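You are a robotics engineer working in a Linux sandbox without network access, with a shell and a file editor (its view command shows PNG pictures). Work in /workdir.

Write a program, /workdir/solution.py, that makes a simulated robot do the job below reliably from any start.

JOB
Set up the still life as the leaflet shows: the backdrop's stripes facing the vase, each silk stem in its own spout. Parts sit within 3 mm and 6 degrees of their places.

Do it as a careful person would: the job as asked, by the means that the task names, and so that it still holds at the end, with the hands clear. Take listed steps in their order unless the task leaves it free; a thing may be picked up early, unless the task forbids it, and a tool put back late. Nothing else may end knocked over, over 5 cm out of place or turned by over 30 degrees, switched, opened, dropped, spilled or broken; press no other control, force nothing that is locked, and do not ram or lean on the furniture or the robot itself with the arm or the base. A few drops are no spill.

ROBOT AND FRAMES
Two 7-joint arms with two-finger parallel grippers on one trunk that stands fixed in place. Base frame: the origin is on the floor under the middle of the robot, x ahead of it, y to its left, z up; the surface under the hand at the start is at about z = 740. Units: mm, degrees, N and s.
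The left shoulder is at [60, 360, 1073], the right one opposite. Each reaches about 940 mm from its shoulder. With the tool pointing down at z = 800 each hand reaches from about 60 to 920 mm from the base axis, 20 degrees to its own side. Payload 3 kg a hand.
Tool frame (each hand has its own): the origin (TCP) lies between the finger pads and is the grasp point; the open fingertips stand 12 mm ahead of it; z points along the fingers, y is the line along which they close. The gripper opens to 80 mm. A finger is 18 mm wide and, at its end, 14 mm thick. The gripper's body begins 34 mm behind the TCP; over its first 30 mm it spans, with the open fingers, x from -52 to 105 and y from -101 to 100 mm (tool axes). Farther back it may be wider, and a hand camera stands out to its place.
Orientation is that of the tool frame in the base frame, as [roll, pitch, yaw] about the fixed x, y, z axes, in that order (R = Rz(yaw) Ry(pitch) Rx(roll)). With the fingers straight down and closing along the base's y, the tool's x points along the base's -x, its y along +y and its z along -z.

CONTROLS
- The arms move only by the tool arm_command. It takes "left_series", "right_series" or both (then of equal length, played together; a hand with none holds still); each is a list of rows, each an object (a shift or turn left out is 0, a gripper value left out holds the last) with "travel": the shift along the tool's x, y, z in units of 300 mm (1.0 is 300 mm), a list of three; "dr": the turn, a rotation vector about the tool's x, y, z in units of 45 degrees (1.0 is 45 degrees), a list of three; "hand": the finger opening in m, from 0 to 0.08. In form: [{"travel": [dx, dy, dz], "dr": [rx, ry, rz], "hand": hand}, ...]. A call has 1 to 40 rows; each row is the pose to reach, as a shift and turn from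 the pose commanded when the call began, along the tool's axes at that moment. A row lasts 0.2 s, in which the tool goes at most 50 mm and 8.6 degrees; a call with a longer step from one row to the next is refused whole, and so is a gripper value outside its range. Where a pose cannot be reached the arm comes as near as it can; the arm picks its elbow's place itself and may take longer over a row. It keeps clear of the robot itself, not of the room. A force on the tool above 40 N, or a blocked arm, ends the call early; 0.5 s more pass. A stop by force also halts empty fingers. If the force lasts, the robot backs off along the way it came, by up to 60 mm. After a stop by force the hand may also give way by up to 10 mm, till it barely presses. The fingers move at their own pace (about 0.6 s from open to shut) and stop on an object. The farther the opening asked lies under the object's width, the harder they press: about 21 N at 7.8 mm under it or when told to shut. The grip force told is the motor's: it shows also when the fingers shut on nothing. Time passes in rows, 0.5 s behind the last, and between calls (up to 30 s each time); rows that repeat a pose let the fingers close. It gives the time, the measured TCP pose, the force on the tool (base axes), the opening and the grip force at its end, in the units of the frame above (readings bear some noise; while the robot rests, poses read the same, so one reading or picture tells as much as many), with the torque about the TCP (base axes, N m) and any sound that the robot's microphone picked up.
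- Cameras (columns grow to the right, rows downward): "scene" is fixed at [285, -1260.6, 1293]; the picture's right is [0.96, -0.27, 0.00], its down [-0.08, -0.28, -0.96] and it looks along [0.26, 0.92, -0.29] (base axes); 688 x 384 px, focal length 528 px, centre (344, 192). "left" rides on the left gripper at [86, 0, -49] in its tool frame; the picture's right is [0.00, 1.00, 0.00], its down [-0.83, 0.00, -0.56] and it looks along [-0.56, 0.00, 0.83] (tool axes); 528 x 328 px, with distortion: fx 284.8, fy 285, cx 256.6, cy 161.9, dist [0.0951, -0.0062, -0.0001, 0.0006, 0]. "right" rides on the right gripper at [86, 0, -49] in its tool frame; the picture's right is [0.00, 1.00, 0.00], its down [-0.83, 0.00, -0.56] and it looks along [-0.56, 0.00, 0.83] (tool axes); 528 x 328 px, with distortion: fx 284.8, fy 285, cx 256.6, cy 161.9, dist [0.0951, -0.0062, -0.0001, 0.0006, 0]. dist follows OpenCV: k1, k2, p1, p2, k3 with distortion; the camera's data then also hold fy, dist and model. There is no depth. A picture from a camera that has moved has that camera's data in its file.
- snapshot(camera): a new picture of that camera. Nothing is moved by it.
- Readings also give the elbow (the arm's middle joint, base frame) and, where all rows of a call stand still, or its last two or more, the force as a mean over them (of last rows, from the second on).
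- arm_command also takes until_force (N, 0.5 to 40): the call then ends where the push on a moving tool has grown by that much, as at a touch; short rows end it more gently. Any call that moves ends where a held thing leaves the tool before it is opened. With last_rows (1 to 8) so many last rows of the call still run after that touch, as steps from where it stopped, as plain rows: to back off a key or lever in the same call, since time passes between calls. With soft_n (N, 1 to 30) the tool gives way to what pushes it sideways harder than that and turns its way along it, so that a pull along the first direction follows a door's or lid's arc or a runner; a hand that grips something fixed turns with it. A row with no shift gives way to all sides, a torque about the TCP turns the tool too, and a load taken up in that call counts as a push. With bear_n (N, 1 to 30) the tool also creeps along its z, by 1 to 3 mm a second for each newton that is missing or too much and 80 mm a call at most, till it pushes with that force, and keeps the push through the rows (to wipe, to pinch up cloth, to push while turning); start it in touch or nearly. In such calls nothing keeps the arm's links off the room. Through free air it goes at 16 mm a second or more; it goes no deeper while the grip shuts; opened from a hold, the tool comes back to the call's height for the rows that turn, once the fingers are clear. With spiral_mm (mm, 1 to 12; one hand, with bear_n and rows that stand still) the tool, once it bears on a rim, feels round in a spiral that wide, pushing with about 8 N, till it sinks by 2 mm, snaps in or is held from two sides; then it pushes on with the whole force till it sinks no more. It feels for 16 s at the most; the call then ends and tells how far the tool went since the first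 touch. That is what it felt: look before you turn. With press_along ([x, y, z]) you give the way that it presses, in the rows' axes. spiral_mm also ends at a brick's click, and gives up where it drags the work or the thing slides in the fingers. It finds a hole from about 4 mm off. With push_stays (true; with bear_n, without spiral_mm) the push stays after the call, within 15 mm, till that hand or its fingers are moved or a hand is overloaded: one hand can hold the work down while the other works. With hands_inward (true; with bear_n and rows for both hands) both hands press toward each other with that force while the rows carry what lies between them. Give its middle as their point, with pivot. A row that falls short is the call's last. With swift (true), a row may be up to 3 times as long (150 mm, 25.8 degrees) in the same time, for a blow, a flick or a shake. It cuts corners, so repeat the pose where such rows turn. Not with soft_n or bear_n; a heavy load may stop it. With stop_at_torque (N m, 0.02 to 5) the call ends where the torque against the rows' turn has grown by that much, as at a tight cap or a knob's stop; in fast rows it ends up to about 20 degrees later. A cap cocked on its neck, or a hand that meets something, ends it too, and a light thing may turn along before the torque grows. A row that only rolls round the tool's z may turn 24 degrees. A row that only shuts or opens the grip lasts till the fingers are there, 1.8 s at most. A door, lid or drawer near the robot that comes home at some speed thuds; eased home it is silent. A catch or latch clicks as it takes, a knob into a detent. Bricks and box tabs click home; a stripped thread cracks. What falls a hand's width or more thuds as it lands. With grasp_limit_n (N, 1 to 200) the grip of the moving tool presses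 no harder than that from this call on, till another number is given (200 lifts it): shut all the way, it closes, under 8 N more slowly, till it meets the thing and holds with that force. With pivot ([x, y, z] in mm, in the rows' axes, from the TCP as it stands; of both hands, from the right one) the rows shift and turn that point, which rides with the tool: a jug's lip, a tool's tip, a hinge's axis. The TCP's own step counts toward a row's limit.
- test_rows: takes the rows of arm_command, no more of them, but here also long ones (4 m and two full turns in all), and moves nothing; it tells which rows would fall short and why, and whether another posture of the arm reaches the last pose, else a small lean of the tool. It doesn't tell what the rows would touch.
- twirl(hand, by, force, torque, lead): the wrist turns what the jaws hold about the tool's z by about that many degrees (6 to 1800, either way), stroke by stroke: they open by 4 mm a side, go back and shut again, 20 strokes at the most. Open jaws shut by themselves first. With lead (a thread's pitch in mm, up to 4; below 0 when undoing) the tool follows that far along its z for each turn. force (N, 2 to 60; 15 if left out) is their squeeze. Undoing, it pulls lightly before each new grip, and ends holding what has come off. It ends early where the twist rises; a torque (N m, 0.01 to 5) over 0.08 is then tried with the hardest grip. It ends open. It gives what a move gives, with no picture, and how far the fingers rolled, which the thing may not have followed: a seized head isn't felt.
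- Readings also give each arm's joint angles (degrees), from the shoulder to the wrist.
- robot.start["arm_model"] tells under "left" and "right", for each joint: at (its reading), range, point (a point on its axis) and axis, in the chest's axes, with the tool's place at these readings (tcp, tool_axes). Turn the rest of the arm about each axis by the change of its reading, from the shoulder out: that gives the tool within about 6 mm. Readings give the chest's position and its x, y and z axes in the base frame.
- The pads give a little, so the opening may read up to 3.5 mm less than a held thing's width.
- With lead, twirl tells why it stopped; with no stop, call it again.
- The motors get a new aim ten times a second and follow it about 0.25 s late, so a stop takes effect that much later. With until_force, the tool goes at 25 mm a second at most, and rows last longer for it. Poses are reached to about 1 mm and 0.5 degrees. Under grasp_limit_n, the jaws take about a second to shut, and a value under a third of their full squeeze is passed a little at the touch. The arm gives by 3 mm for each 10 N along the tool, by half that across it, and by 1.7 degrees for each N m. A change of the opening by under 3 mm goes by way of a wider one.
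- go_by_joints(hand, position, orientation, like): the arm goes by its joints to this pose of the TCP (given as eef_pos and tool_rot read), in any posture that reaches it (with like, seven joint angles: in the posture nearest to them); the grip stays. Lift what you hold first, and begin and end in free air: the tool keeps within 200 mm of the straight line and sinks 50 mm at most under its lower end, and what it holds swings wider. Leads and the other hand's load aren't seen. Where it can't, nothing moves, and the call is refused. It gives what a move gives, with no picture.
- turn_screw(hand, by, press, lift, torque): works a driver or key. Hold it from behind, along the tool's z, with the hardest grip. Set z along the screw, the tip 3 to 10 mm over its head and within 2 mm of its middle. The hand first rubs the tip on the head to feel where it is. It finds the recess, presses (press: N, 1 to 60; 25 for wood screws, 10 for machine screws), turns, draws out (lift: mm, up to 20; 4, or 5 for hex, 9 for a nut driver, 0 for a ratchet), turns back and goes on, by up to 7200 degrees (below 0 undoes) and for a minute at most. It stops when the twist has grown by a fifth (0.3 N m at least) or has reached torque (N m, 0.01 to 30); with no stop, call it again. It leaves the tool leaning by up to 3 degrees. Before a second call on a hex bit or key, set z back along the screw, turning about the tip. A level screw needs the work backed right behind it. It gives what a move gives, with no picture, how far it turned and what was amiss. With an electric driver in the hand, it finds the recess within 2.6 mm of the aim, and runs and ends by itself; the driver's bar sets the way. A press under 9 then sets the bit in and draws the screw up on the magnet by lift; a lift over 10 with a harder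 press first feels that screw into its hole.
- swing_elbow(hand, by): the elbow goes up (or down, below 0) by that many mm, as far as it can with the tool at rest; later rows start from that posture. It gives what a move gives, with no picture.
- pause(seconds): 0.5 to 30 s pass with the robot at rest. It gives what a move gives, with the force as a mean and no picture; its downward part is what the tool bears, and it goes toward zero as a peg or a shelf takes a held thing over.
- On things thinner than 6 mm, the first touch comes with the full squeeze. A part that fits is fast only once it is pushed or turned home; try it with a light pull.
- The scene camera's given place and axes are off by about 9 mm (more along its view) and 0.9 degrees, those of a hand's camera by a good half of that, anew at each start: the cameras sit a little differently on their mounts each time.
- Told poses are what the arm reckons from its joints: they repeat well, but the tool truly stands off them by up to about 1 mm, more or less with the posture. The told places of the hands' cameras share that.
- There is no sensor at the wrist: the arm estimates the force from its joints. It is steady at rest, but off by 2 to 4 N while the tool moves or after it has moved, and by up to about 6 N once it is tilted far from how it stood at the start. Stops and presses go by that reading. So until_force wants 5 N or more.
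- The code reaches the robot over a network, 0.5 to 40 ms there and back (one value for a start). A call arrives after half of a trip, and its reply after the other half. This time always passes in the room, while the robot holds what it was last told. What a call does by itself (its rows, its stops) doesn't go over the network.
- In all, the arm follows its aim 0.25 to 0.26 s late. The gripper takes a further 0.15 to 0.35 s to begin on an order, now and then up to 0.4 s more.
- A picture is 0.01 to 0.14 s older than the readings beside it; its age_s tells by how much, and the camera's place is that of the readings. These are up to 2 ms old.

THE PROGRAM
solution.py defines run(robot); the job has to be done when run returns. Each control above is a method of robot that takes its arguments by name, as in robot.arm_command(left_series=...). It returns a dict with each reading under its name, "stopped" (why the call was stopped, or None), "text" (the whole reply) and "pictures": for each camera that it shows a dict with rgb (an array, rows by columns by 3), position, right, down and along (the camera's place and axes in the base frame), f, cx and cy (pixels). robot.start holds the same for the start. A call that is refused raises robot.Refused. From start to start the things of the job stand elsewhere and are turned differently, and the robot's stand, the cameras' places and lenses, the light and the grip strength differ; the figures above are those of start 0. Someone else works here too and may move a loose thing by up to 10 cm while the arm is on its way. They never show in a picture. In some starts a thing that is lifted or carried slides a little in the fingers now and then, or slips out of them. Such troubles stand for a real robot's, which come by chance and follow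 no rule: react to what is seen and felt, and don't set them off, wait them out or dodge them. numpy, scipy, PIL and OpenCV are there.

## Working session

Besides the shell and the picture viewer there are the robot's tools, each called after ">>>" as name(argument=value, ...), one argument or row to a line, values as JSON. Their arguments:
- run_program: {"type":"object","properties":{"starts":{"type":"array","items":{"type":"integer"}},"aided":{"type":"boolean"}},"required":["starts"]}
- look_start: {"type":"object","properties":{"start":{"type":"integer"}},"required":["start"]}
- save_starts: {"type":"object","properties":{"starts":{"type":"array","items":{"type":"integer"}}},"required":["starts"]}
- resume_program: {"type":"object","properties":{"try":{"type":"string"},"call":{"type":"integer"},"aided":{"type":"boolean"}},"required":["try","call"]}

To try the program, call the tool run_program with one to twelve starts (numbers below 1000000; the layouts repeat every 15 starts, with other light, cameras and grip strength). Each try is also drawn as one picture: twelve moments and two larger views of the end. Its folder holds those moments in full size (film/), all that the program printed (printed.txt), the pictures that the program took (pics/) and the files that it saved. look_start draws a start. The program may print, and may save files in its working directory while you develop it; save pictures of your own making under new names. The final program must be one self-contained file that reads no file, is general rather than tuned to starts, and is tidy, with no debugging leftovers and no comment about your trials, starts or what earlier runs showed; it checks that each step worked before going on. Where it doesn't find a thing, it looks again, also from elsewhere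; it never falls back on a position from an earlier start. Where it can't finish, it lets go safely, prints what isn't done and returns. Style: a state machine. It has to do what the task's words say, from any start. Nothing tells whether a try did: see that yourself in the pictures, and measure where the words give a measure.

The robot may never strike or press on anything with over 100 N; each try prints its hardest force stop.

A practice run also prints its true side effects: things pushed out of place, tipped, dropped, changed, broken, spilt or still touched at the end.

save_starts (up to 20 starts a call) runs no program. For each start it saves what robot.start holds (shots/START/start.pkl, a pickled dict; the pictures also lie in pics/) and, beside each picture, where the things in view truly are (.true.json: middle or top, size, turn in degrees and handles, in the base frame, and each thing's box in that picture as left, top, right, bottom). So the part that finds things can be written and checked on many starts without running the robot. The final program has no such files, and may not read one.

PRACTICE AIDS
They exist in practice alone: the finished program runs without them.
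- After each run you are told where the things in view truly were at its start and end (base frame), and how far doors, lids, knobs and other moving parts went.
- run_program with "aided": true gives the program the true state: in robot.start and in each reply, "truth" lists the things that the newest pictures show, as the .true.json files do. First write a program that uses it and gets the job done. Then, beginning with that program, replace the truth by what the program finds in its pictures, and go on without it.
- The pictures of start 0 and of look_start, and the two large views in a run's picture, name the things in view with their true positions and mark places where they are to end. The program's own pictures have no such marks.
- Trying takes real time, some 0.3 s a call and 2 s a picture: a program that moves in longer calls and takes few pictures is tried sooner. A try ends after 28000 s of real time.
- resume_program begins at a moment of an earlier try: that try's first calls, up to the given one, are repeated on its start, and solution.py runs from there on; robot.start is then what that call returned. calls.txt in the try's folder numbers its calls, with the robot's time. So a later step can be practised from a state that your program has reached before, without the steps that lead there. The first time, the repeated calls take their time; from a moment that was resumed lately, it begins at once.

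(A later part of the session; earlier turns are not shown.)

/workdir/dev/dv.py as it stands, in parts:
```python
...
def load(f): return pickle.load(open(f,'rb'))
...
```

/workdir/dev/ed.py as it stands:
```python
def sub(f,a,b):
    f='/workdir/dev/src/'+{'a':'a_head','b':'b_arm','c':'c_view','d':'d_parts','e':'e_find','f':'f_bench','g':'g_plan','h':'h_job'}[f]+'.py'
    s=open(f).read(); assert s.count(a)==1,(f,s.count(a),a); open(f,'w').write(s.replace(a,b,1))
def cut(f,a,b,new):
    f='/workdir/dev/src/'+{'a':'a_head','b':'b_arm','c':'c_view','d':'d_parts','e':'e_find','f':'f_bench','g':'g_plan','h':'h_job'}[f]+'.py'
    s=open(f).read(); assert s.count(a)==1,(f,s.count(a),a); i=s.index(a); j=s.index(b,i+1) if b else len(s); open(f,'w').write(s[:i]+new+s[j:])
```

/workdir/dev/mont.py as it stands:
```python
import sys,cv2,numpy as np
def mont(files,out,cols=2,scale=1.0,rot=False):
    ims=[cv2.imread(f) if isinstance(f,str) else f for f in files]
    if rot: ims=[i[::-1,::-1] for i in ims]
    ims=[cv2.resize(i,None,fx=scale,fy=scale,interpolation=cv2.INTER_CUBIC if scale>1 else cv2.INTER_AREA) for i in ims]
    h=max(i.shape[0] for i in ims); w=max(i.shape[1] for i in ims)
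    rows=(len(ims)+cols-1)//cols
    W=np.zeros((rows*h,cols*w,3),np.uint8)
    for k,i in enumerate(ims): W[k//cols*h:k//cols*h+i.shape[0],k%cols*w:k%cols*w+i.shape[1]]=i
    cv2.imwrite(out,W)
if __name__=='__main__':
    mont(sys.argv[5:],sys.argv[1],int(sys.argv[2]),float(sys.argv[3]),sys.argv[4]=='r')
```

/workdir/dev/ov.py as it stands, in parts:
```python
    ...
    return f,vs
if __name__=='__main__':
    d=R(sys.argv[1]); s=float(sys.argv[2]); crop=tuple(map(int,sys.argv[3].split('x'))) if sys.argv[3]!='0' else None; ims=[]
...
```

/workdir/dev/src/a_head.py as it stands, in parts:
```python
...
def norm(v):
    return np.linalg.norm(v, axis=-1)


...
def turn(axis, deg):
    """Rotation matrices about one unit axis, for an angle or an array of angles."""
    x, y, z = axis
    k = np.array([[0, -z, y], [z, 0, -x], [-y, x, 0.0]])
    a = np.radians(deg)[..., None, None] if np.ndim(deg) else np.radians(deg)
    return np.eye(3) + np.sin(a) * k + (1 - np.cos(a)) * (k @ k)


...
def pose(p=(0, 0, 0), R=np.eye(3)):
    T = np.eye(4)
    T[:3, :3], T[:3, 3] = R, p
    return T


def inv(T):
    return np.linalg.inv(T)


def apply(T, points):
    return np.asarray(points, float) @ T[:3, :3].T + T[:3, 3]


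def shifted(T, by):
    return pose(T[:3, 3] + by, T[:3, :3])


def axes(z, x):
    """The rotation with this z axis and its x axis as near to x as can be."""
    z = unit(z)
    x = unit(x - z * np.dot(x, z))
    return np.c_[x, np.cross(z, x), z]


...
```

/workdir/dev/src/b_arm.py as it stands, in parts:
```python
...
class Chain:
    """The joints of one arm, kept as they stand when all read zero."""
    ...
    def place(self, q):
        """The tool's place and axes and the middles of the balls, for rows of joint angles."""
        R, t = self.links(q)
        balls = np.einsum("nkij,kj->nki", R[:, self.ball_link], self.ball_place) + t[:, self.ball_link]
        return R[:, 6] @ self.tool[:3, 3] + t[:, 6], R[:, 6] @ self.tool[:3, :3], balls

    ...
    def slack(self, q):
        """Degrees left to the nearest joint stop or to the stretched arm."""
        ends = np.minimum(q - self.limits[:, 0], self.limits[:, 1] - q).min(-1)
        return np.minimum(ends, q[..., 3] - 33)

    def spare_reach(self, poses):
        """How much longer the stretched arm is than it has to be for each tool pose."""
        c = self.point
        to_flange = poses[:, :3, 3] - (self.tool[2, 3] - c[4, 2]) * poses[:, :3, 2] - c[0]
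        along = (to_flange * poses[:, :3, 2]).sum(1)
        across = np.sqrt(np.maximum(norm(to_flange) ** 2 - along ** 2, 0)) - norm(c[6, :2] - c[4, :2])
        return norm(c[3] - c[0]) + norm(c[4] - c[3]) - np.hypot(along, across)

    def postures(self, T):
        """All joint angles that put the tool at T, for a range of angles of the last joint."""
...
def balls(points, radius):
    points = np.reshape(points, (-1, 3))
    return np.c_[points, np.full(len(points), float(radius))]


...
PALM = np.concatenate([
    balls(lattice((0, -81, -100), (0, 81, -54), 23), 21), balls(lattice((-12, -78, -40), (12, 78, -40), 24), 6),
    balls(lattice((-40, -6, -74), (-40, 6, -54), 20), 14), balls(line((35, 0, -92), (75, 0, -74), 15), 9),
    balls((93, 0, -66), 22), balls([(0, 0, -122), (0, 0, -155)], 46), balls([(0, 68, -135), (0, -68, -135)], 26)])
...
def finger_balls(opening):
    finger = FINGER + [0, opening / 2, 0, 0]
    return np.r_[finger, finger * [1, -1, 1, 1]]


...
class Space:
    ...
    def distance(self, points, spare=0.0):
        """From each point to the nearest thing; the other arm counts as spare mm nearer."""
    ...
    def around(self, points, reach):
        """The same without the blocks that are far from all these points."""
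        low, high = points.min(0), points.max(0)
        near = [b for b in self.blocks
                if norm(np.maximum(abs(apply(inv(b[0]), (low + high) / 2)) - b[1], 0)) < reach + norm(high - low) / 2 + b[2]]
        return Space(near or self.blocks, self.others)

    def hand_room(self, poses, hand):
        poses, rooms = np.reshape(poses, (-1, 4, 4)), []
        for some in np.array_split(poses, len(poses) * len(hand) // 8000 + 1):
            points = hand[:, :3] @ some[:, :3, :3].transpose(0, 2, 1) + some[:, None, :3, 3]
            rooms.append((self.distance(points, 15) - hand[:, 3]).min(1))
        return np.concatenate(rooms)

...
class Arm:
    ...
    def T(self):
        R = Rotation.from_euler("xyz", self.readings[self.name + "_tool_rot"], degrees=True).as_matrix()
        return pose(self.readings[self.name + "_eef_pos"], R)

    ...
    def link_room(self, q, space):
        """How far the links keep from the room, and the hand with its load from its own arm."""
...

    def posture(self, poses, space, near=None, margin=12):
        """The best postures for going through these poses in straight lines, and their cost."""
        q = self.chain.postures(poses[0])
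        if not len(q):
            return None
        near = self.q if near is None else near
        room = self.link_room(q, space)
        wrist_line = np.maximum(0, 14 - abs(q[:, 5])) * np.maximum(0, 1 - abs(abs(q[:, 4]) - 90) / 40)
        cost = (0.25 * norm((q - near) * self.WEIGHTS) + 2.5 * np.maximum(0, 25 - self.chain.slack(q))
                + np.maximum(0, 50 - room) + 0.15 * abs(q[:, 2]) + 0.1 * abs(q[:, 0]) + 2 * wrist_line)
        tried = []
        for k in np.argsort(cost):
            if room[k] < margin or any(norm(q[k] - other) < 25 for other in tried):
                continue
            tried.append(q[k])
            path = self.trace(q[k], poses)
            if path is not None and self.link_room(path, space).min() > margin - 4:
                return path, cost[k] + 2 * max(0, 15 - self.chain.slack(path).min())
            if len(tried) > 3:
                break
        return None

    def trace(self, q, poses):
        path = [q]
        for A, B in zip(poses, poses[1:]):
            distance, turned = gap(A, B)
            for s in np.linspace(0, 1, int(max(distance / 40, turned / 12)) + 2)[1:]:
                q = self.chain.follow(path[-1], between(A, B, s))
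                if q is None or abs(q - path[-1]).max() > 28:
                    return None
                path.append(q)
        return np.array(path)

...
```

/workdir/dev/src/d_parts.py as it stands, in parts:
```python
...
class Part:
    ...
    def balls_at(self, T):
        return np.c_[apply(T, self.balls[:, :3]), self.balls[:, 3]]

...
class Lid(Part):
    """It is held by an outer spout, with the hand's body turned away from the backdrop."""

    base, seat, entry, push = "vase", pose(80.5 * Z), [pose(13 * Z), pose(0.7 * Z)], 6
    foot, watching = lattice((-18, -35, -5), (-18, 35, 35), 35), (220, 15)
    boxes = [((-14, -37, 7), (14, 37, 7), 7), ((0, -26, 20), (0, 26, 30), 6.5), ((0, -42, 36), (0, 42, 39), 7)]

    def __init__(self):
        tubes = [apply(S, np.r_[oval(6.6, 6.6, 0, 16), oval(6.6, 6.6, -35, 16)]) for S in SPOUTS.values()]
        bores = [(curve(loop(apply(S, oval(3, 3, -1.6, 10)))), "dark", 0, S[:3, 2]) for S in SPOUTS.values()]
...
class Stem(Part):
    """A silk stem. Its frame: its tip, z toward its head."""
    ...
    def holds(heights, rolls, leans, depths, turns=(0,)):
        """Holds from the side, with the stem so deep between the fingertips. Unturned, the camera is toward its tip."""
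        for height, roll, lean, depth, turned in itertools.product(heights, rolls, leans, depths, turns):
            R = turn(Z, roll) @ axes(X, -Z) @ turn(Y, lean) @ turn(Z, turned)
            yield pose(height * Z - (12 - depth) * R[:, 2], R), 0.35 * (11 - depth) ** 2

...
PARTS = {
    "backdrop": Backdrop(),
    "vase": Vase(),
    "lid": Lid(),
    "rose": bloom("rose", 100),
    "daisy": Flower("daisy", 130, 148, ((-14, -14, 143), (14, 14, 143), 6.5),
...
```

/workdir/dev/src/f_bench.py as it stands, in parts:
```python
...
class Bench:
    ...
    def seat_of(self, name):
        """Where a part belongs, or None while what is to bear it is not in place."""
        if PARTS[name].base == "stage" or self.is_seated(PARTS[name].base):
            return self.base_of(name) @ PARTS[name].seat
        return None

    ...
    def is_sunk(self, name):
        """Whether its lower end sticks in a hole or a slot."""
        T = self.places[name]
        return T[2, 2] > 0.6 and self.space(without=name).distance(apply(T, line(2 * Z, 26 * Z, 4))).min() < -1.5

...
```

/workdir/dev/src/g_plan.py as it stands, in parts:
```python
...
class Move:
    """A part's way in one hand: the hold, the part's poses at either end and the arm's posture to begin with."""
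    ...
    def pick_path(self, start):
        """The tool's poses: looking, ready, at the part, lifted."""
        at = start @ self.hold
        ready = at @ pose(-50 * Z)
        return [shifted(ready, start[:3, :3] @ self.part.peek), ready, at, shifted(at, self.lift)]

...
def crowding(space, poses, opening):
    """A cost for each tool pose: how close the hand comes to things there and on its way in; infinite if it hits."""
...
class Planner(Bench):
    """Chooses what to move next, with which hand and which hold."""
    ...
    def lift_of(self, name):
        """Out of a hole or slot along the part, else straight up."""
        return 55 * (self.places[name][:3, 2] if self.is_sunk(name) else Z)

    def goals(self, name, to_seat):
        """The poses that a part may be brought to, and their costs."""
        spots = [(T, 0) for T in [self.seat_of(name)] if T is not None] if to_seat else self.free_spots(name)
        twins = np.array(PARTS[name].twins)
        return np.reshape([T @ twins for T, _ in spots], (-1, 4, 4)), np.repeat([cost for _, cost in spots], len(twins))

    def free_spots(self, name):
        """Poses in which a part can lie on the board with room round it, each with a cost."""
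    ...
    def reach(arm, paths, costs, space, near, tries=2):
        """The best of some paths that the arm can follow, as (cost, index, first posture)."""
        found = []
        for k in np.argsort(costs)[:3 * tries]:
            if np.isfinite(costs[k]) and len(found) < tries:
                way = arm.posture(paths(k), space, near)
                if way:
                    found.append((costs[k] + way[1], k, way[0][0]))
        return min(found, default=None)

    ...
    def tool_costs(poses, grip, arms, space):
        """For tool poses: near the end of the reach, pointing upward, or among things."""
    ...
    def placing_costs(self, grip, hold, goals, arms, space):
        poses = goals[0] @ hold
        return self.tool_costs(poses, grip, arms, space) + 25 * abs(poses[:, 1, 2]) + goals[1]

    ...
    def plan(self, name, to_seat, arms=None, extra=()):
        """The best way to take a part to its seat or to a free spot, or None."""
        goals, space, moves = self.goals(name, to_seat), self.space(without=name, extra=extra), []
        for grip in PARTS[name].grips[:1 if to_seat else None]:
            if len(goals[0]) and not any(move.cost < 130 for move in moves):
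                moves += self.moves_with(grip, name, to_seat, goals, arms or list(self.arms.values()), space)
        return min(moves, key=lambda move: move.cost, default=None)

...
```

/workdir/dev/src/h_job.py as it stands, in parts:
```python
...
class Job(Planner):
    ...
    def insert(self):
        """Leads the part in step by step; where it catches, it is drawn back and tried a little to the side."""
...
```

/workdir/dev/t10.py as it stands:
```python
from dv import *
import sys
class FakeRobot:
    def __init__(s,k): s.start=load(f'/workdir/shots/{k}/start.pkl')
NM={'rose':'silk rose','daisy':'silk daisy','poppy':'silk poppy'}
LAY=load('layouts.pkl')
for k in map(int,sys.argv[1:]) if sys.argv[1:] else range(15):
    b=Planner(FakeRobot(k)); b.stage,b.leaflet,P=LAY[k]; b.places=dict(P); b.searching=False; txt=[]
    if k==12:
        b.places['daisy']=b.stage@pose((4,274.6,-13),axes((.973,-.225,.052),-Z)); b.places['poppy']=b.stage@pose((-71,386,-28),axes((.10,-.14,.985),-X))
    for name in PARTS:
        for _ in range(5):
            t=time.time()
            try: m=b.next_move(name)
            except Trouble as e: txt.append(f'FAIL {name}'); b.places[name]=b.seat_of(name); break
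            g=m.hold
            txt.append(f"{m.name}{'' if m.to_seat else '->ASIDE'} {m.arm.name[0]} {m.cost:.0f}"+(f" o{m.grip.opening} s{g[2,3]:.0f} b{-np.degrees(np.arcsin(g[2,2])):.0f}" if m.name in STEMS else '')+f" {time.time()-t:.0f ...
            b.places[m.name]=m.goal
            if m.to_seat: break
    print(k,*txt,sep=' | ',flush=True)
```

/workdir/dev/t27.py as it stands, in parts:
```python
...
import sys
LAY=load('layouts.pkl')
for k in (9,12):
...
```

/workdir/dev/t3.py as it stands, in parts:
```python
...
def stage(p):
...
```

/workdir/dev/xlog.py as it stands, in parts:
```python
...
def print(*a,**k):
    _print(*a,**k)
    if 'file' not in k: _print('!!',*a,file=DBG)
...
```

View /tmp/m.png

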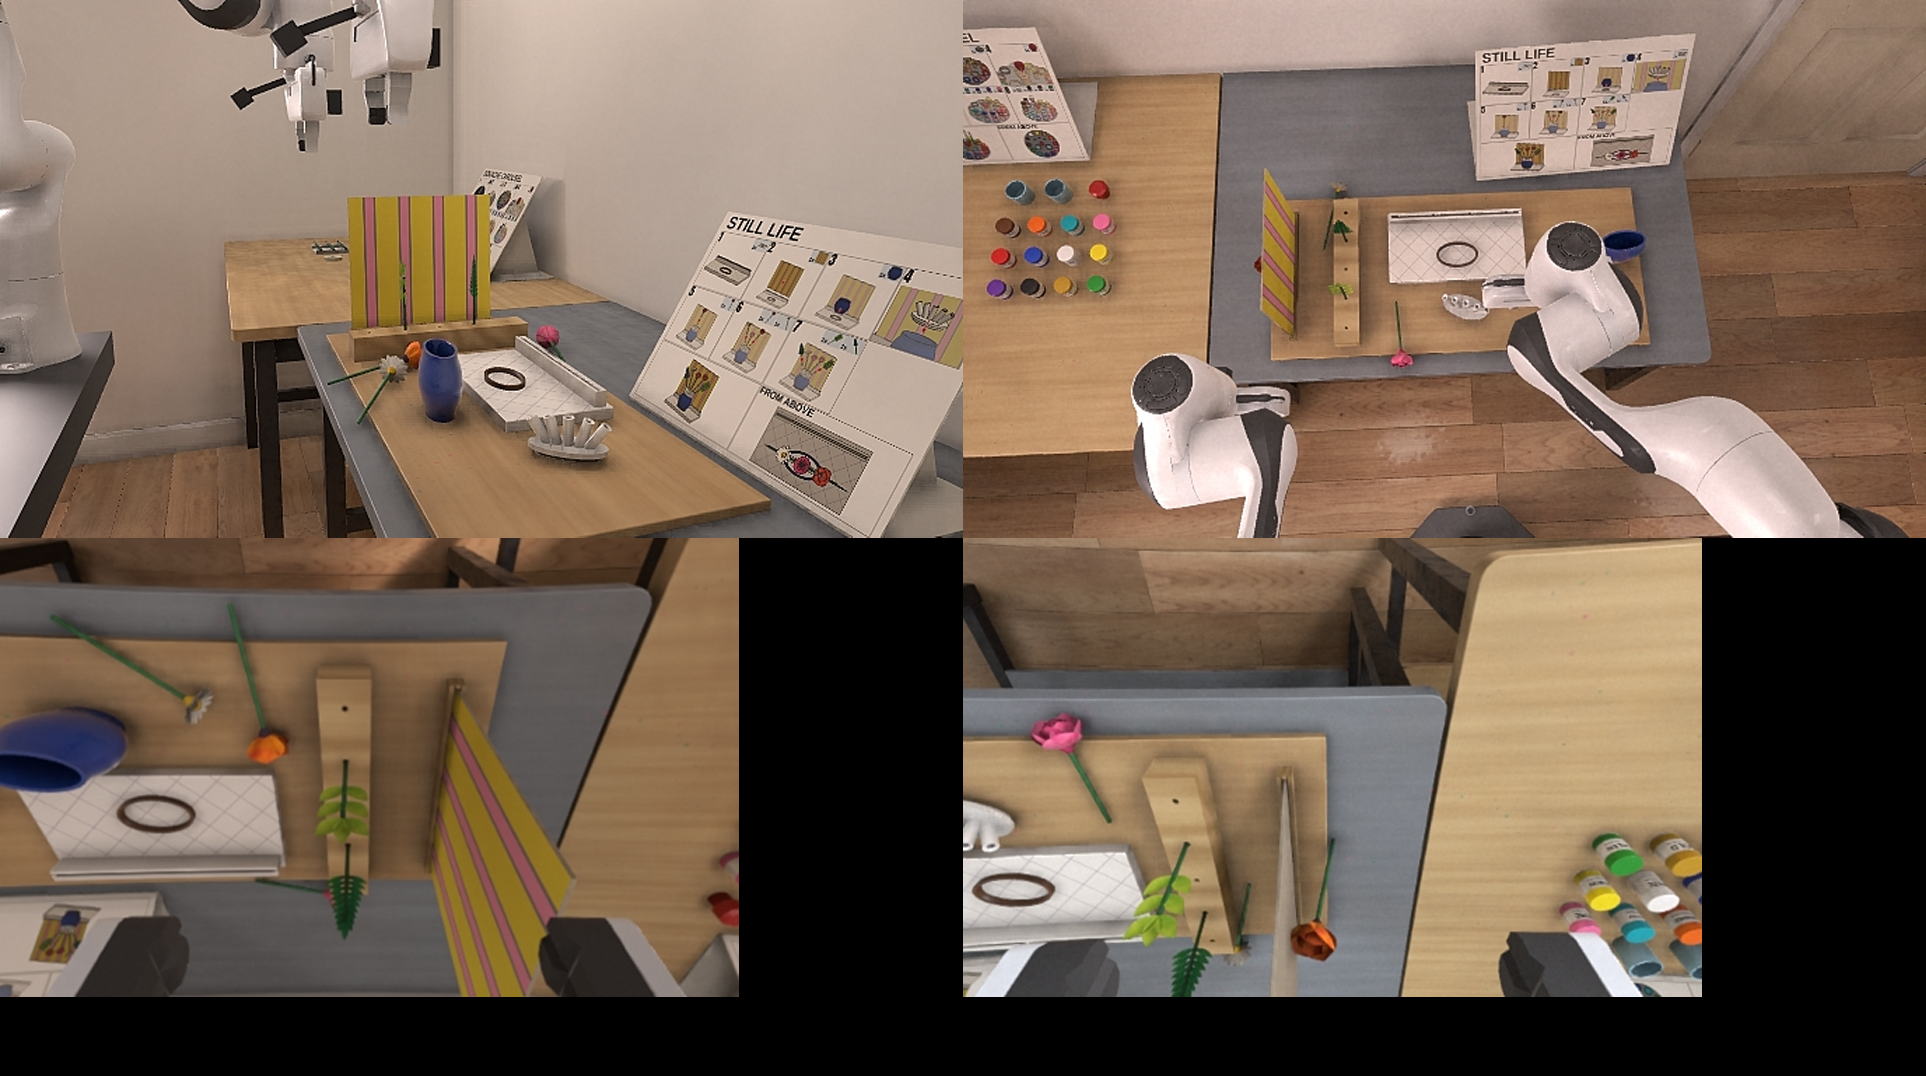

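```bash
cd /workdir/dev; cat > t28.py <<'EOF'
from dv import *
import sys
class FakeRobot:
    def __init__(s,k): s.start=load(f'/workdir/shots/{k}/start.pkl')
LAY=load('layouts.pkl')
def setup(k):
    b=Planner(FakeRobot(k)); b.stage,b.leaflet,P=LAY[k]; b.places=dict(P); b.searching=False
    if k==12:
        b.places['daisy']=b.stage@pose((4,274.6,-13),axes((.973,-.225,.052),-Z)); b.places['poppy']=b.stage@pose((-71,386,-28),axes((.10,-.14,.985),-X))
    return b
def diag(b,name,top=8):
    space=b.space(without=name); arms=list(b.arms.values())
    for gi,grip in enumerate(PARTS[name].grips):
        starts=b.places[name]@np.array(PARTS[name].twins)
        poses=(starts[None]@grip.holds[:,None]).reshape(-1,4,4)
        spare=np.max([a.chain.spare_reach(poses) for a in arms],axis=0)
        ok=(poses[:,2,2]<.4)
        cr=np.full(len(poses),np.inf); cr[ok]=crowding(space,poses[ok],grip.opening)
        print(name,'grip',gi,len(poses),'reach',(ok&(spare>4)).sum(),'free',np.isfinite(cr).sum(),'both',(np.isfinite(cr)&(spare>4)).sum(),'max spare of free',spare[np.isfinite(cr)].max() if np.isfinite(cr).any() else None)
        c=cr+2*np.maximum(0,20-spare)+np.repeat(grip.costs,len(starts))
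        for k in np.argsort(c)[:top]:
            if np.isfinite(c[k]):
                g=grip.holds[k//len(starts)]; m=Move(name,b.arms['left'],grip,g,b.lift_of(name),False)
                path=m.pick_path(starts[k%len(starts)])
                q=b.arms['left'].chain.postures(poses[k]); 
                print('   c%.0f cr%.0f spare%.0f'%(c[k],cr[k],spare[k]),'s%.0f'%g[2,3],'z',poses[k][:3,2].round(2),'x',poses[k][:3,0].round(2),'nq',len(q),[len(b.arms['left'].chain.postures(T)) for T in path],'post',b.arms['left'].posture(path,space,b.arms['left'].home) is not None)
if __name__=='__main__':
    b=setup(9); diag(b,'rose')
    b=setup(12); b.places.pop('poppy'); diag(b,'daisy'); b.places['backdrop']=b.seat_of('backdrop'); diag(b,'daisy'); b.places.pop('fern'); print('no fern'); diag(b,'daisy')
EOF
python3 t28.py; python3 -c "
import json
for k in (9,12):
  for c in ('left','scene','right'):
    for t in json.load(open(f'/workdir/shots/{k}/pics/000_{c}.true.json')):
        if isinstance(t,dict) and ('rose' in t['name'] or 'daisy' in t['name'] or 'poppy' in t['name']): print(k,c,t)
" 2>&1 | head -20
```

```text
rose grip 0 2880 reach 685 free 214 both 0 max spare of free -30.815165526343776
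   c207 cr36 spare-49 s65 z [ 0.11  0.03 -0.99] x [-0.21 -0.98 -0.06] nq 0 [0, 0, 0, 0] post False
   c214 cr43 spare-49 s72 z [ 0.11  0.03 -0.99] x [-0.21 -0.98 -0.06] nq 0 [0, 0, 0, 0] post False
   c224 cr24 spare-67 s60 z [-0.02 -0.12 -0.99] x [-0.21 -0.97  0.12] nq 0 [0, 0, 0, 0] post False
   c227 cr67 spare-46 s67 z [ 0.08 -0.14 -0.99] x [-0.22 -0.97  0.12] nq 0 [0, 0, 0, 0] post False
   c228 cr29 spare-68 s53 z [-0.02 -0.12 -0.99] x [-0.21 -0.97  0.12] nq 0 [0, 0, 0, 0] post False
   c228 cr58 spare-50 s58 z [ 0.11  0.03 -0.99] x [-0.21 -0.98 -0.06] nq 0 [0, 0, 0, 0] post False
   c229 cr17 spare-70 s65 z [ 0.01  0.05 -1.  ] x [-0.21 -0.98 -0.06] nq 0 [0, 0, 0, 0] post False
   c229 cr29 spare-66 s67 z [-0.02 -0.12 -0.99] x [-0.21 -0.97  0.12] nq 0 [0, 0, 0, 0] post False
rose grip 1 31620 reach 5860 free 1757 both 0 max spare of free -30.815165526343776
   c198 cr36 spare-49 s65 z [ 0.11  0.03 -0.99] x [0.21 0.98 0.06] nq 0 [0, 0, 0, 0] post False
   c198 cr36 spare-49 s65 z [ 0.11  0.03 -0.99] x [-0.21 -0.98 -0.06] nq 0 [0, 0, 0, 0] post False
   c203 cr42 spare-49 s71 z [ 0.11  0.03 -0.99] x [-0.21 -0.98 -0.06] nq 0 [0, 0, 0, 0] post False
   c203 cr42 spare-49 s71 z [ 0.11  0.03 -0.99] x [0.21 0.98 0.06] nq 0 [0, 0, 0, 0] post False
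   c208 cr48 spare-48 s77 z [ 0.11  0.03 -0.99] x [-0.21 -0.98 -0.06] nq 0 [0, 0, 0, 0] post False
   c208 cr48 spare-48 s77 z [ 0.11  0.03 -0.99] x [0.21 0.98 0.06] nq 0 [0, 0, 0, 0] post False
   c218 cr55 spare-50 s59 z [ 0.11  0.03 -0.99] x [-0.21 -0.98 -0.06] nq 0 [0, 0, 0, 0] post False
   c218 cr55 spare-50 s59 z [ 0.11  0.03 -0.99] x [0.21 0.98 0.06] nq 0 [0, 0, 0, 0] post False
rose grip 2 6300 reach 1356 free 210 both 0 max spare of free -25.44077077229258
   c207 cr21 spare-31 s121 z [ 0.25  0.21 -0.94] x [-0.91 -0.29 -0.31] nq 0 [0, 0, 0, 0] post False
   c215 cr38 spare-26 s122 z [ 0.22  0.01 -0.98] x [0.93 0.3  0.21] nq 0 [0, 0, 0, 0] post False
   c218 cr43 spare-25 s123 z [ 0.17 -0.19 -0.97] x [-0.7   0.66 -0.25] nq 0 [0, 0, 0, 0] post False
   c220 cr45 spare-25 s123 z [ 0.17 -0.19 -0.97] x [0.95 0.29 0.11] nq 0 [0, 0, 0, 0] post False
   c224 cr47 spare-26 s122 z [ 0.22  0.01 -0.98] x [-0.93 -0.3  -0.21] nq 0 [0, 0, 0, 0] post False
   c230 cr19 spare-43 s123 z [ 0.07 -0.17 -0.98] x [-0.73  0.66 -0.17] nq 0 [0, 0, 0, 0] post False
   c233 cr23 spare-43 s123 z [ 0.07 -0.17 -0.98] x [ 0.73 -0.66  0.17] nq 0 [0, 0, 0, 0] post False
   c234 cr12 spare-49 s121 z [ 0.15  0.24 -0.96] x [-0.93 -0.29 -0.22] nq 0 [0, 0, 0, 0] post False
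daisy grip 0 2880 reach 480 free 0 both 0 max spare of free None
daisy grip 1 41580 reach 13472 free 113 both 0 max spare of free -4.0909061106320905
   c91 cr20 spare-6 s119 z [ 0.05 -0.01 -1.  ] x [ 0.97 -0.22  0.05] nq 0 [0, 0, 0, 0] post False
   c96 cr16 spare-6 s119 z [ 0.05 -0.01 -1.  ] x [ 0.97 -0.22  0.05] nq 0 [0, 0, 0, 0] post False
   c100 cr14 spare-9 s119 z [ 0.03 -0.11 -0.99] x [ 0.97 -0.22  0.05] nq 0 [0, 0, 0, 0] post False
   c104 cr37 spare-4 s119 z [ 0.07  0.09 -0.99] x [ 0.97 -0.22  0.05] nq 0 [6, 6, 0, 0] post False
   c105 cr28 spare-9 s119 z [ 0.03 -0.11 -0.99] x [ 0.97 -0.22  0.05] nq 0 [0, 0, 0, 0] post False
   c106 cr20 spare-9 s119 z [ 0.03 -0.11 -0.99] x [-0.97  0.22 -0.05] nq 0 [0, 0, 0, 0] post False
   c106 cr30 spare-4 s119 z [ 0.07  0.09 -0.99] x [ 0.97 -0.22  0.05] nq 0 [8, 8, 0, 0] post False
   c108 cr18 spare-12 s125 z [ 0.05 -0.01 -1.  ] x [ 0.97 -0.22  0.05] nq 0 [0, 0, 0, 0] post False
daisy grip 2 6300 reach 728 free 342 both 0 max spare of free 3.5220449783198546
   c115 cr32 spare4 s142 z [ 0.23 -0.16 -0.96] x [-0.95  0.19 -0.26] nq 4 [21, 21, 4, 13] post False
   c119 cr30 spare0 s142 z [ 0.21 -0.25 -0.94] x [-0.95  0.17 -0.25] nq 0 [18, 18, 0, 11] post False
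   c123 cr34 spare0 s142 z [ 0.21 -0.25 -0.94] x [ 0.95 -0.17  0.25] nq 0 [14, 14, 0, 10] post False
   c138 cr35 spare0 s142 z [ 0.21 -0.25 -0.94] x [ 0.82 -0.49  0.31] nq 0 [6, 6, 0, 3] post False
   c142 cr46 spare4 s142 z [ 0.23 -0.16 -0.96] x [ 0.81 -0.51  0.28] nq 0 [6, 6, 0, 4] post False
   c153 cr57 spare4 s142 z [ 0.23 -0.16 -0.96] x [-0.81  0.51 -0.28] nq 4 [17, 17, 4, 14] post False
   c159 cr3 spare-33 s143 z [ 0.03 -0.11 -0.99] x [-0.97  0.22 -0.05] nq 0 [0, 0, 0, 0] post False
   c161 cr11 spare-30 s143 z [ 0.05 -0.01 -1.  ] x [-0.97  0.22 -0.05] nq 0 [0, 0, 0, 0] post False
daisy grip 0 2880 reach 480 free 0 both 0 max spare of free None
daisy grip 1 41580 reach 13472 free 152 both 30 max spare of free 44.69231387556715
   c59 cr21 spare22 s123 z [ 0.23 -0.16 -0.96] x [ 0.95 -0.19  0.26] nq 13 [16, 16, 13, 15] post False
   c61 cr32 spare22 s124 z [ 0.23 -0.16 -0.96] x [ 0.95 -0.19  0.26] nq 13 [16, 16, 13, 15] post False
   c65 cr27 spare22 s123 z [ 0.23 -0.16 -0.96] x [-0.95  0.19 -0.26] nq 18 [23, 23, 18, 21] post False
   c65 cr26 spare19 s123 z [ 0.21 -0.25 -0.94] x [ 0.95 -0.17  0.25] nq 13 [16, 16, 13, 15] post False
   c67 cr38 spare24 s124 z [ 0.25 -0.06 -0.97] x [ 0.94 -0.21  0.26] nq 14 [18, 18, 14, 17] post False
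   c67 cr27 spare19 s123 z [ 0.21 -0.25 -0.94] x [-0.95  0.17 -0.25] nq 17 [25, 25, 17, 19] post False
   c67 cr38 spare22 s124 z [ 0.23 -0.16 -0.96] x [-0.95  0.19 -0.26] nq 18 [23, 23, 18, 21] post False
   c69 cr37 spare18 s124 z [ 0.21 -0.25 -0.94] x [ 0.95 -0.17  0.25] nq 13 [16, 16, 13, 15] post False
daisy grip 2 6300 reach 728 free 353 both 1 max spare of free 25.383960099151864
   c106 cr50 spare25 s141 z [ 0.38 -0.37 -0.85] x [-0.9   0.07 -0.43] nq 22 [33, 33, 22, 26] post False
   c110 cr21 spare0 s142 z [ 0.21 -0.25 -0.94] x [-0.95  0.17 -0.25] nq 0 [18, 18, 0, 11] post False
   c114 cr25 spare0 s142 z [ 0.21 -0.25 -0.94] x [ 0.95 -0.17  0.25] nq 0 [14, 14, 0, 10] post False
   c115 cr32 spare4 s142 z [ 0.23 -0.16 -0.96] x [-0.95  0.19 -0.26] nq 4 [21, 21, 4, 13] post False
   c126 cr28 spare-4 s142 z [ 0.18 -0.35 -0.92] x [-0.96  0.15 -0.25] nq 0 [14, 14, 0, 6] post False
   c129 cr18 spare-4 s142 z [ 0.18 -0.35 -0.92] x [ 0.82 -0.46  0.34] nq 0 [4, 4, 0, 0] post False
   c129 cr26 spare0 s142 z [ 0.21 -0.25 -0.94] x [ 0.82 -0.49  0.31] nq 0 [6, 6, 0, 3] post False
   c129 cr26 spare0 s142 z [ 0.21 -0.25 -0.94] x [-0.82  0.49 -0.31] nq 0 [19, 19, 0, 12] post False
no fern
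daisy grip 0 2880 reach 480 free 0 both 0 max spare of free None
daisy grip 1 41580 reach 13472 free 166 both 32 max spare of free 44.69231387556715
   c58 cr20 spare22 s123 z [ 0.23 -0.16 -0.96] x [-0.95  0.19 -0.26] nq 18 [23, 23, 18, 21] post True
   c59 cr21 spare22 s123 z [ 0.23 -0.16 -0.96] x [ 0.95 -0.19  0.26] nq 13 [16, 16, 13, 15] post True
   c60 cr31 spare22 s124 z [ 0.23 -0.16 -0.96] x [-0.95  0.19 -0.26] nq 18 [23, 23, 18, 21] post True
   c61 cr32 spare22 s124 z [ 0.23 -0.16 -0.96] x [ 0.95 -0.19  0.26] nq 13 [16, 16, 13, 15] post True
   c65 cr26 spare19 s123 z [ 0.21 -0.25 -0.94] x [-0.95  0.17 -0.25] nq 17 [25, 25, 17, 19] post True
   c65 cr26 spare19 s123 z [ 0.21 -0.25 -0.94] x [ 0.95 -0.17  0.25] nq 13 [16, 16, 13, 15] post True
   c67 cr38 spare24 s124 z [ 0.25 -0.06 -0.97] x [ 0.94 -0.21  0.26] nq 14 [18, 18, 14, 17] post True
   c68 cr39 spare24 s124 z [ 0.25 -0.06 -0.97] x [-0.94  0.21 -0.26] nq 18 [24, 24, 18, 21] post True
daisy grip 2 6300 reach 728 free 353 both 1 max spare of free 25.383960099151864
   c106 cr50 spare25 s141 z [ 0.38 -0.37 -0.85] x [-0.9   0.07 -0.43] nq 22 [33, 33, 22, 26] post True
   c110 cr21 spare0 s142 z [ 0.21 -0.25 -0.94] x [-0.95  0.17 -0.25] nq 0 [18, 18, 0, 11] post False
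   c110 cr27 spare4 s142 z [ 0.23 -0.16 -0.96] x [-0.95  0.19 -0.26] nq 4 [21, 21, 4, 13] post True
   c114 cr25 spare0 s142 z [ 0.21 -0.25 -0.94] x [ 0.95 -0.17  0.25] nq 0 [14, 14, 0, 10] post False
   c126 cr28 spare-4 s142 z [ 0.18 -0.35 -0.92] x [-0.96  0.15 -0.25] nq 0 [14, 14, 0, 6] post False
   c129 cr18 spare-4 s142 z [ 0.18 -0.35 -0.92] x [ 0.82 -0.46  0.34] nq 0 [4, 4, 0, 0] post False
   c129 cr26 spare0 s142 z [ 0.21 -0.25 -0.94] x [ 0.82 -0.49  0.31] nq 0 [6, 6, 0, 3] post False
   c129 cr26 spare0 s142 z [ 0.21 -0.25 -0.94] x [-0.82  0.49 -0.31] nq 0 [19, 19, 0, 12] post False
```

```bash
cd /workdir/dev; cat > t29.py <<'EOF'
from t28 import *
b=setup(9); name='rose'; part=PARTS[name]; space=b.space(without=name); arms=list(b.arms.values())
T0=b.places[name]; print((inv(b.stage)@T0)[:3].round(2))
space=space.around(apply(T0,[0*Z,140*Z]),260)
rolls=np.array([pose(R=turn(Z,r)) for r in range(0,360,3)])
for skew in (0,-20,-35,-50,-65,20,35,50,65):
    op=9+18*np.tan(np.radians(abs(skew)))+4.4*(1/np.cos(np.radians(skew))-1)
    res=[]
    for s in range(95,5,-6):
        c=apply(T0,s*Z); T=pose(c,turn(Z,skew))@pose(-c)@T0
        holds=np.array([g for g,_ in Stem.holds((s,),(0,),range(-48,49,6),(3,),(0,180))])
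        poses=((T@rolls)[None]@holds[:,None]).reshape(-1,4,4)
        spare=np.max([a.chain.spare_reach(poses) for a in arms],axis=0)
        ok=(spare>8)&(poses[:,2,2]<-.5); poses=poses[ok]; spare=spare[ok]
        if not len(poses): continue
        f=space.hand_room(poses,finger_balls(op)); k=f>-4; poses,spare,f=poses[k],spare[k],f[k]
        if not len(poses): continue
        p=space.hand_room(poses,PALM); sc=np.minimum(f+2,p); k=np.argmax(sc)
        sw=min((space.distance(part.balls_at(pose(c,turn(Z,a))@pose(-c)@shifted(T0,4*Z))[:,:3])-part.balls[:,3]).min() for a in np.linspace(0,skew,6))
        res.append((sc[k],s,f[k],p[k],spare[k],poses[k][:3,2].round(2),poses[k][:3,0].round(2),sw))
    for r in sorted(res,key=lambda r:-r[0])[:2]: print(skew,'op%.0f'%op,'s',r[1],'finger%.1f palm%.1f spare%.0f'%r[2:5],r[5],r[6],'swing%.0f'%r[7])
EOF
time python3 t29.py
```

```text
[[  0.01  -0.98   0.21 116.42]
 [  0.05   0.21   0.98  91.54]
 [ -1.    -0.     0.06 -13.8 ]]
0 op9 s 89 finger-2.2 palm-7.1 spare9 [ 0.53  0.15 -0.83] [-0.1  -0.97 -0.23] swing4
0 op9 s 83 finger-3.1 palm-7.3 spare13 [ 0.57  0.14 -0.81] [-0.09 -0.97 -0.23] swing4
-20 op16 s 89 finger-3.9 palm-18.3 spare8 [ 0.64  0.34 -0.69] [0.19 0.8  0.57] swing4
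-20 op16 s 95 finger-2.8 palm-24.2 spare9 [ 0.64  0.34 -0.69] [0.19 0.8  0.57] swing4
-35 op23 s 95 finger-3.4 palm-26.3 spare10 [ 0.36 -0.47 -0.81] [-0.77 -0.64  0.03] swing-9
-50 op33 s 83 finger-1.6 palm-17.3 spare10 [ 0.64  0.3  -0.7 ] [0.61 0.36 0.71] swing-7
-50 op33 s 77 finger-2.8 palm-17.4 spare9 [ 0.6   0.22 -0.77] [0.65 0.42 0.63] swing-11
-65 op54 s 95 finger-3.1 palm-4.1 spare11 [ 0.53  0.12 -0.84] [-0.81 -0.19 -0.55] swing-12
-65 op54 s 89 finger-1.5 palm-6.8 spare8 [ 0.47  0.01 -0.88] [-0.86 -0.24 -0.46] swing-10
20 op16 s 95 finger-3.7 palm-4.7 spare17 [ 0.54  0.02 -0.84] [ 0.08 -1.    0.03] swing-4
20 op16 s 89 finger-3.9 palm-15.7 spare23 [ 0.63  0.03 -0.78] [ 0.07 -1.    0.03] swing-5
35 op23 s 95 finger-3.9 palm-12.3 spare10 [ 0.4  -0.22 -0.89] [ 0.25 -0.91  0.33] swing-6
35 op23 s 89 finger-2.0 palm-14.0 spare8 [ 0.34 -0.62 -0.71] [ 0.21 -0.68  0.7 ] swing-6
50 op33 s 95 finger-2.1 palm-1.3 spare9 [ 0.38 -0.27 -0.88] [-0.49  0.75 -0.44] swing-6
50 op33 s 89 finger-0.2 palm-3.4 spare10 [ 0.37 -0.4  -0.84] [-0.49  0.68 -0.54] swing-6
65 op54 s 29 finger-0.1 palm1.3 spare9 [ 0.39 -0.53 -0.75] [ 0.73 -0.33  0.6 ] swing-19
65 op54 s 23 finger-0.5 palm1.3 spare8 [ 0.39 -0.53 -0.75] [ 0.73 -0.33  0.6 ] swing-22
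real	0m1.677s
user	0m2.646s
sys	0m0.133s
```

```bash
cd /workdir/dev; cat > t30.py <<'EOF'
from t28 import *
b=setup(12); b.places.pop('poppy'); b.places['backdrop']=b.seat_of('backdrop'); name='daisy'
space=b.space(without=name); arm=b.arms['left']; grip=PARTS[name].grips[1]
starts=b.places[name]@np.array(PARTS[name].twins); poses=(starts[None]@grip.holds[:,None]).reshape(-1,4,4)
c=b.tool_costs(poses,grip,[arm],space)
for k in np.argsort(c)[:12]:
    q=arm.chain.postures(poses[k])
    if len(q):
        r=arm.link_room(q,space); j=np.argmax(r); p,R,L=arm.chain.place(q[j:j+1]); d=space.distance(L[0])-Chain.BALLS[:,4]
        print(c[k].round(),poses[k][:3,2].round(2),r.max().round(1),r.min().round(1),q[j].round(),np.argmin(d[5:])+5)
EOF
python3 t30.py
```

```text
21.0 [ 0.23 -0.16 -0.96] -2.3 -6.8 [ 157.  -87. -119.   52.  -65.   54. -170.] 15
27.0 [ 0.23 -0.16 -0.96] -2.3 -9.5 [ 11.  71. -10.  55.  24.  43. -20.] 16
28.0 [ 0.21 -0.25 -0.94] 3.3 -3.4 [ 155.  -93. -107.   49.  -70.   58. -173.] 15
29.0 [ 0.21 -0.25 -0.94] 3.7 -3.4 [ 11.  72. -14.  52.  36.  47. -26.] 15
32.0 [ 0.23 -0.16 -0.96] -4.0 -8.7 [ 157.  -88. -118.   51.  -66.   54. -170.] 15
33.0 [ 0.25 -0.06 -0.97] -4.5 -13.4 [ -20.   82.   51.   53.  -61.   51. -167.] 15
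38.0 [ 0.25 -0.06 -0.97] -6.1 -15.3 [ -20.   82.   52.   53.  -62.   51. -167.] 15
38.0 [ 0.23 -0.16 -0.96] -4.0 -11.4 [ 11.  71. -10.  54.  24.  43. -20.] 16
40.0 [ 0.21 -0.25 -0.94] 1.5 -5.3 [ 155.  -94. -106.   48.  -72.   59. -173.] 15
41.0 [ 0.21 -0.25 -0.94] 1.9 -5.3 [ 11.  73. -14.  51.  36.  48. -26.] 15
43.0 [ 0.18 -0.35 -0.92] 9.3 3.8 [ 156.  -91. -114.   47.  -55.   56. -179.] 15
43.0 [ 0.18 -0.35 -0.92] 13.9 3.8 [ 15.  76. -26.  47.  56.  56. -32.] 15
```

```bash
cd /workdir/dev; cat > /tmp/e3.py <<'EOF'
import sys; sys.path.insert(0,'/workdir/dev')
from ed import *
cut('b','''    def posture(self, poses''','''    def trace(self''','''    def posture(self, poses, space, near=None, margin=6, key=0):
        """The best postures for going through these poses in straight lines, and their cost. key: the tightest pose."""
        q = self.chain.postures(poses[key])
        if not len(q):
            return None
        near = self.q if near is None else near
        room = self.link_room(q, space)
        wrist_line = np.maximum(0, 14 - abs(q[:, 5])) * np.maximum(0, 1 - abs(abs(q[:, 4]) - 90) / 40)
        cost = (0.25 * norm((q - near) * self.WEIGHTS) + 2.5 * np.maximum(0, 25 - self.chain.slack(q))
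                + np.maximum(0, 50 - room) + 4 * np.maximum(0, 16 - room) + 0.15 * abs(q[:, 2]) + 0.1 * abs(q[:, 0])
                + 2 * wrist_line)
        tried = []
        for k in np.argsort(cost):
            if room[k] < margin or any(norm(q[k] - other) < 25 for other in tried):
                continue
            tried.append(q[k])
            before, after = self.trace(q[k], poses[key::-1]), self.trace(q[k], poses[key:])
            if before is not None and after is not None:
                path = np.r_[before[:0:-1], after]
                if self.link_room(path, space).min() > min(room[k], 12) - 3:
                    return path, cost[k] + 2 * max(0, 15 - self.chain.slack(path).min())
            if len(tried) > 3:
                break
        return None

''')
sub('g','way = arm.posture(paths(k), space, near)','way = arm.posture(paths(k), space, near, key=2)')
sub('b',"> min(room[k], 12) - 3:","> min(room[k], max(margin, 12)) - 3:")
EOF
python3 /tmp/e3.py; (timeout 550 python3 t10.py 0 1 2 3 4 5 6 7 & timeout 550 python3 t10.py 12 8 10 11 13 14; wait)
```

```text
0 | poppy->ASIDE l 108 o11 s53 b-12 2s | backdrop l 45 0s | vase r 58 0s | lid r 53 0s | rose r 139 o11 s74 b10 0s | daisy l 94 o11 s59 b10 1s | poppy r 68 o11 s52 b10 1s | sprig r 163 o11 s65 b24 0s | fern l 92 o11 s65 b24 0s
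12 | poppy->ASIDE l 97 o11 s98 b24 2s | backdrop l 108 1s | vase r 62 0s | lid r 57 0s | rose r 157 o11 s60 b10 0s | FAIL daisy | poppy r 71 o11 s65 b10 1s | sprig r 132 o11 s65 b24 0s | fern l 106 o11 s65 b24 0s
1 | backdrop l 60 1s | poppy->ASIDE r 61 o11 s60 b10 1s | vase r 47 0s | lid l 52 0s | daisy->ASIDE r 54 o11 s66 b10 2s | rose r 138 o11 s67 b10 1s | daisy r 94 o11 s52 b10 1s | poppy r 60 o11 s52 b10 1s | sprig r 156 o11 s65 b24 0s | fern l 92 o11 s65 b24 0s
8 | lid->ASIDE r 124 0s | backdrop r 89 6s | vase r 79 0s | lid r 53 0s | rose l 184 o11 s65 b-0 1s | daisy l 98 o11 s73 b10 1s | poppy r 89 o11 s53 b20 1s | sprig r 157 o11 s65 b24 0s | fern l 105 o11 s65 b24 0s
2 | backdrop l 102 0s | vase r 70 0s | lid r 58 0s | rose l 87 o11 s66 b10 1s | daisy->ASIDE r 66 o11 s113 b-0 3s | daisy r 102 o11 s53 b20 1s | poppy r 118 o11 s74 b10 0s | sprig r 138 o11 s65 b24 0s | fern l 90 o11 s65 b24 0s
10 | backdrop r 92 1s | vase r 58 0s | lid r 56 0s | rose r 147 o11 s51 b-0 1s | daisy r 111 o11 s52 b10 1s | poppy r 173 o11 s74 b10 0s | sprig r 160 o11 s65 b24 0s | fern l 111 o11 s65 b24 0s
11 | poppy->ASIDE l 100 o11 s110 b24 2s | backdrop l 60 0s | vase r 59 0s | lid r 54 0s | rose l 111 o11 s68 b20 1s | daisy l 142 o11 s53 b10 0s | poppy r 66 o11 s65 b10 1s | sprig r 141 o11 s65 b24 0s | fern l 93 o11 s65 b24 0s
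3 | rose->ASIDE l 104 o11 s75 b20 1s | backdrop l 43 0s | vase r 53 0s | lid r 52 0s | rose r 91 o11 s52 b10 1s | daisy l 93 o11 s59 b10 1s | poppy->ASIDE l 149 o60 s144 b24 2s | poppy r 67 o11 s65 b10 1s | sprig r 179 o11 s65 b24 0s | fern l 94 o11 s65 b24 0s
13 | backdrop l 91 0s | vase r 53 0s | lid l 60 0s | rose r 140 o11 s67 b10 1s | daisy l 94 o11 s73 b10 1s | poppy l 141 o11 s73 b10 0s | sprig r 132 o11 s65 b24 0s | fern l 100 o11 s65 b24 0s
4 | backdrop l 54 2s | vase r 68 0s | lid r 58 0s | rose l 165 o11 s53 b10 0s | daisy l 122 o11 s74 b10 1s | poppy l 203 o11 s72 b-0 1s | sprig r 171 o11 s65 b24 1s | fern l 102 o11 s65 b24 0s
14 | vase->ASIDE r 26 0s | rose->ASIDE l 130 o11 s84 b12 2s | backdrop l 54 0s | vase r 54 0s | lid r 54 0s | rose l 115 o11 s52 b10 1s | daisy l 130 o11 s74 b10 1s | poppy r 93 o11 s59 b10 1s | sprig r 193 o11 s65 b24 0s | fern l 97 o11 s65 b24 0s
5 | poppy->ASIDE r 127 o60 s144 b24 2s | backdrop l 99 0s | vase r 62 0s | lid r 65 0s | rose r 122 o11 s74 b10 0s | daisy l 100 o11 s74 b10 1s | poppy r 63 o11 s52 b10 1s | sprig r 138 o11 s65 b24 0s | fern l 96 o11 s65 b24 0s
6 | rose->ASIDE l 155 o11 s81 b-36 3s | backdrop l 54 0s | vase r 53 0s | lid r 50 0s | rose r 96 o11 s65 b10 0s | daisy l 95 o11 s52 b10 0s | poppy r 98 o11 s67 b10 0s | sprig r 231 o11 s61 b24 0s | fern l 96 o11 s65 b24 0s
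7 | poppy->ASIDE l 110 o11 s73 b10 1s | backdrop l 53 0s | vase r 62 0s | lid r 45 0s | rose r 103 o11 s52 b10 0s | daisy r 181 o11 s51 b-0 1s | poppy r 66 o11 s65 b10 0s | sprig r 230 o11 s61 b24 0s | fern l 93 o11 s65 b24 0s
```

```bash
cd /workdir/dev; cat > t30.py <<'EOF'
from t28 import *
b=setup(12)
for n in ('backdrop','vase','lid','rose'): b.places[n]=b.seat_of(n)
b.places['poppy']=b.free_spots('poppy')[0][0]
name='daisy'
space=b.space(without=name); arm=b.arms['left']; grip=PARTS[name].grips[1]
starts=b.places[name]@np.array(PARTS[name].twins); poses=(starts[None]@grip.holds[:,None]).reshape(-1,4,4)
c=b.tool_costs(poses,grip,[arm],space); goals=b.goals(name,False)
for k in np.argsort(c)[:22]:
    q=arm.chain.postures(poses[k])
    if len(q):
        r=arm.link_room(q,space); j=np.argmax(r); p,R,L=arm.chain.place(q[j:j+1]); d=space.distance(L[0])-Chain.BALLS[:,4]
        g=grip.holds[k//len(starts)]; m=Move(name,arm,grip,g,b.lift_of(name),False); way=arm.posture(m.pick_path(starts[k%len(starts)]),space,arm.home,key=2)
        print(c[k].round(),g[2,3].round(),poses[k][:3,2].round(2),r.max().round(1),r.min().round(1),q[j].round(),np.argmin(d[5:])+5,way and way[1],b.placing_costs(grip,g,goals,[arm],space).min())
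print(b.lift_of(name),b.is_sunk(name))
print(b.plan(name,False), b.plan('fern',False))
EOF
python3 t30.py
```

```text
21.0 123.0 [ 0.23 -0.16 -0.96] -2.3 -6.8 [ 157.  -87. -119.   52.  -65.   54. -170.] 15 None 8.37515056196511
27.0 123.0 [ 0.23 -0.16 -0.96] -2.3 -9.5 [ 11.  71. -10.  55.  24.  43. -20.] 16 None 8.37515056196511
28.0 123.0 [ 0.21 -0.25 -0.94] 3.3 -3.4 [ 155.  -93. -107.   49.  -70.   58. -173.] 15 None 8.37515056196511
29.0 123.0 [ 0.21 -0.25 -0.94] 3.7 -3.4 [ 11.  72. -14.  52.  36.  47. -26.] 15 None 8.37515056196511
32.0 124.0 [ 0.23 -0.16 -0.96] -4.0 -8.7 [ 157.  -88. -118.   51.  -66.   54. -170.] 15 None 8.37515056196511
33.0 123.0 [ 0.25 -0.06 -0.97] -4.5 -13.4 [ -20.   82.   51.   53.  -61.   51. -167.] 15 None 8.37515056196511
38.0 124.0 [ 0.25 -0.06 -0.97] -6.1 -15.3 [ -20.   82.   52.   53.  -62.   51. -167.] 15 None 8.37515056196511
38.0 124.0 [ 0.23 -0.16 -0.96] -4.0 -11.4 [ 11.  71. -10.  54.  24.  43. -20.] 16 None 8.37515056196511
40.0 124.0 [ 0.21 -0.25 -0.94] 1.5 -5.3 [ 155.  -94. -106.   48.  -72.   59. -173.] 15 None 8.37515056196511
41.0 124.0 [ 0.21 -0.25 -0.94] 1.9 -5.3 [ 11.  73. -14.  51.  36.  48. -26.] 15 None 8.37515056196511
43.0 123.0 [ 0.18 -0.35 -0.92] 9.3 3.8 [ 156.  -91. -114.   47.  -55.   56. -179.] 15 183.10223794121464 8.37515056196511
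43.0 123.0 [ 0.18 -0.35 -0.92] 13.9 3.8 [ 15.  76. -26.  47.  56.  56. -32.] 15 135.34533097934118 8.37515056196511
55.0 124.0 [ 0.18 -0.35 -0.92] 12.2 1.8 [ 15.  77. -27.  46.  57.  56. -32.] 15 147.53714603240334 8.37515056196511
55.0 124.0 [ 0.18 -0.35 -0.92] 7.4 1.8 [ 156.  -92. -113.   46.  -57.   56. -179.] 15 214.72523199643052 8.37515056196511
64.0 123.0 [ 0.16 -0.44 -0.88] 24.1 14.6 [-159.  -88.  121.   41.   94.   72.  -35.] 15 127.21199333517433 8.37515056196511
64.0 123.0 [ 0.16 -0.44 -0.88] 17.9 14.5 [ 157.  -91. -117.   43.  -44.   56. -185.] 15 143.56041319606396 8.37515056196511
76.0 121.0 [ 0.36 -0.46 -0.81] 20.2 2.4 [ 150.  -85. -125.   63.  -39.   32. -182.] 15 122.36647951816236 13.252200404060998
76.0 121.0 [ 0.36 -0.46 -0.81] 20.3 1.2 [ 150.  -85. -125.   63.  -40.   32.   -2.] 15 119.12863126190501 25.908599794189932
78.0 117.0 [ 0.18 -0.35 -0.92] 14.7 5.1 [ 19.  76. -33.  50.  64.  57. -35.] 16 121.77633169496093 8.37515056196511
78.0 117.0 [ 0.18 -0.35 -0.92] 14.7 5.1 [ 152.  -94. -106.   50.  -65.   58. -176.] 15 155.1651005065385 8.37515056196511
84.0 124.0 [ 0.16 -0.44 -0.88] 19.6 12.6 [ 10.  78. -20.  42.  54.  59. -32.] 15 135.58821657304617 8.37515056196511
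84.0 124.0 [ 0.16 -0.44 -0.88] 16.0 12.6 [ 158.  -92. -116.   43.  -45.   57. -185.] 15 153.57575410831637 8.37515056196511
[ 0.  0. 55.] False
<dv.Move object at 0x7fec60d44290> None
```

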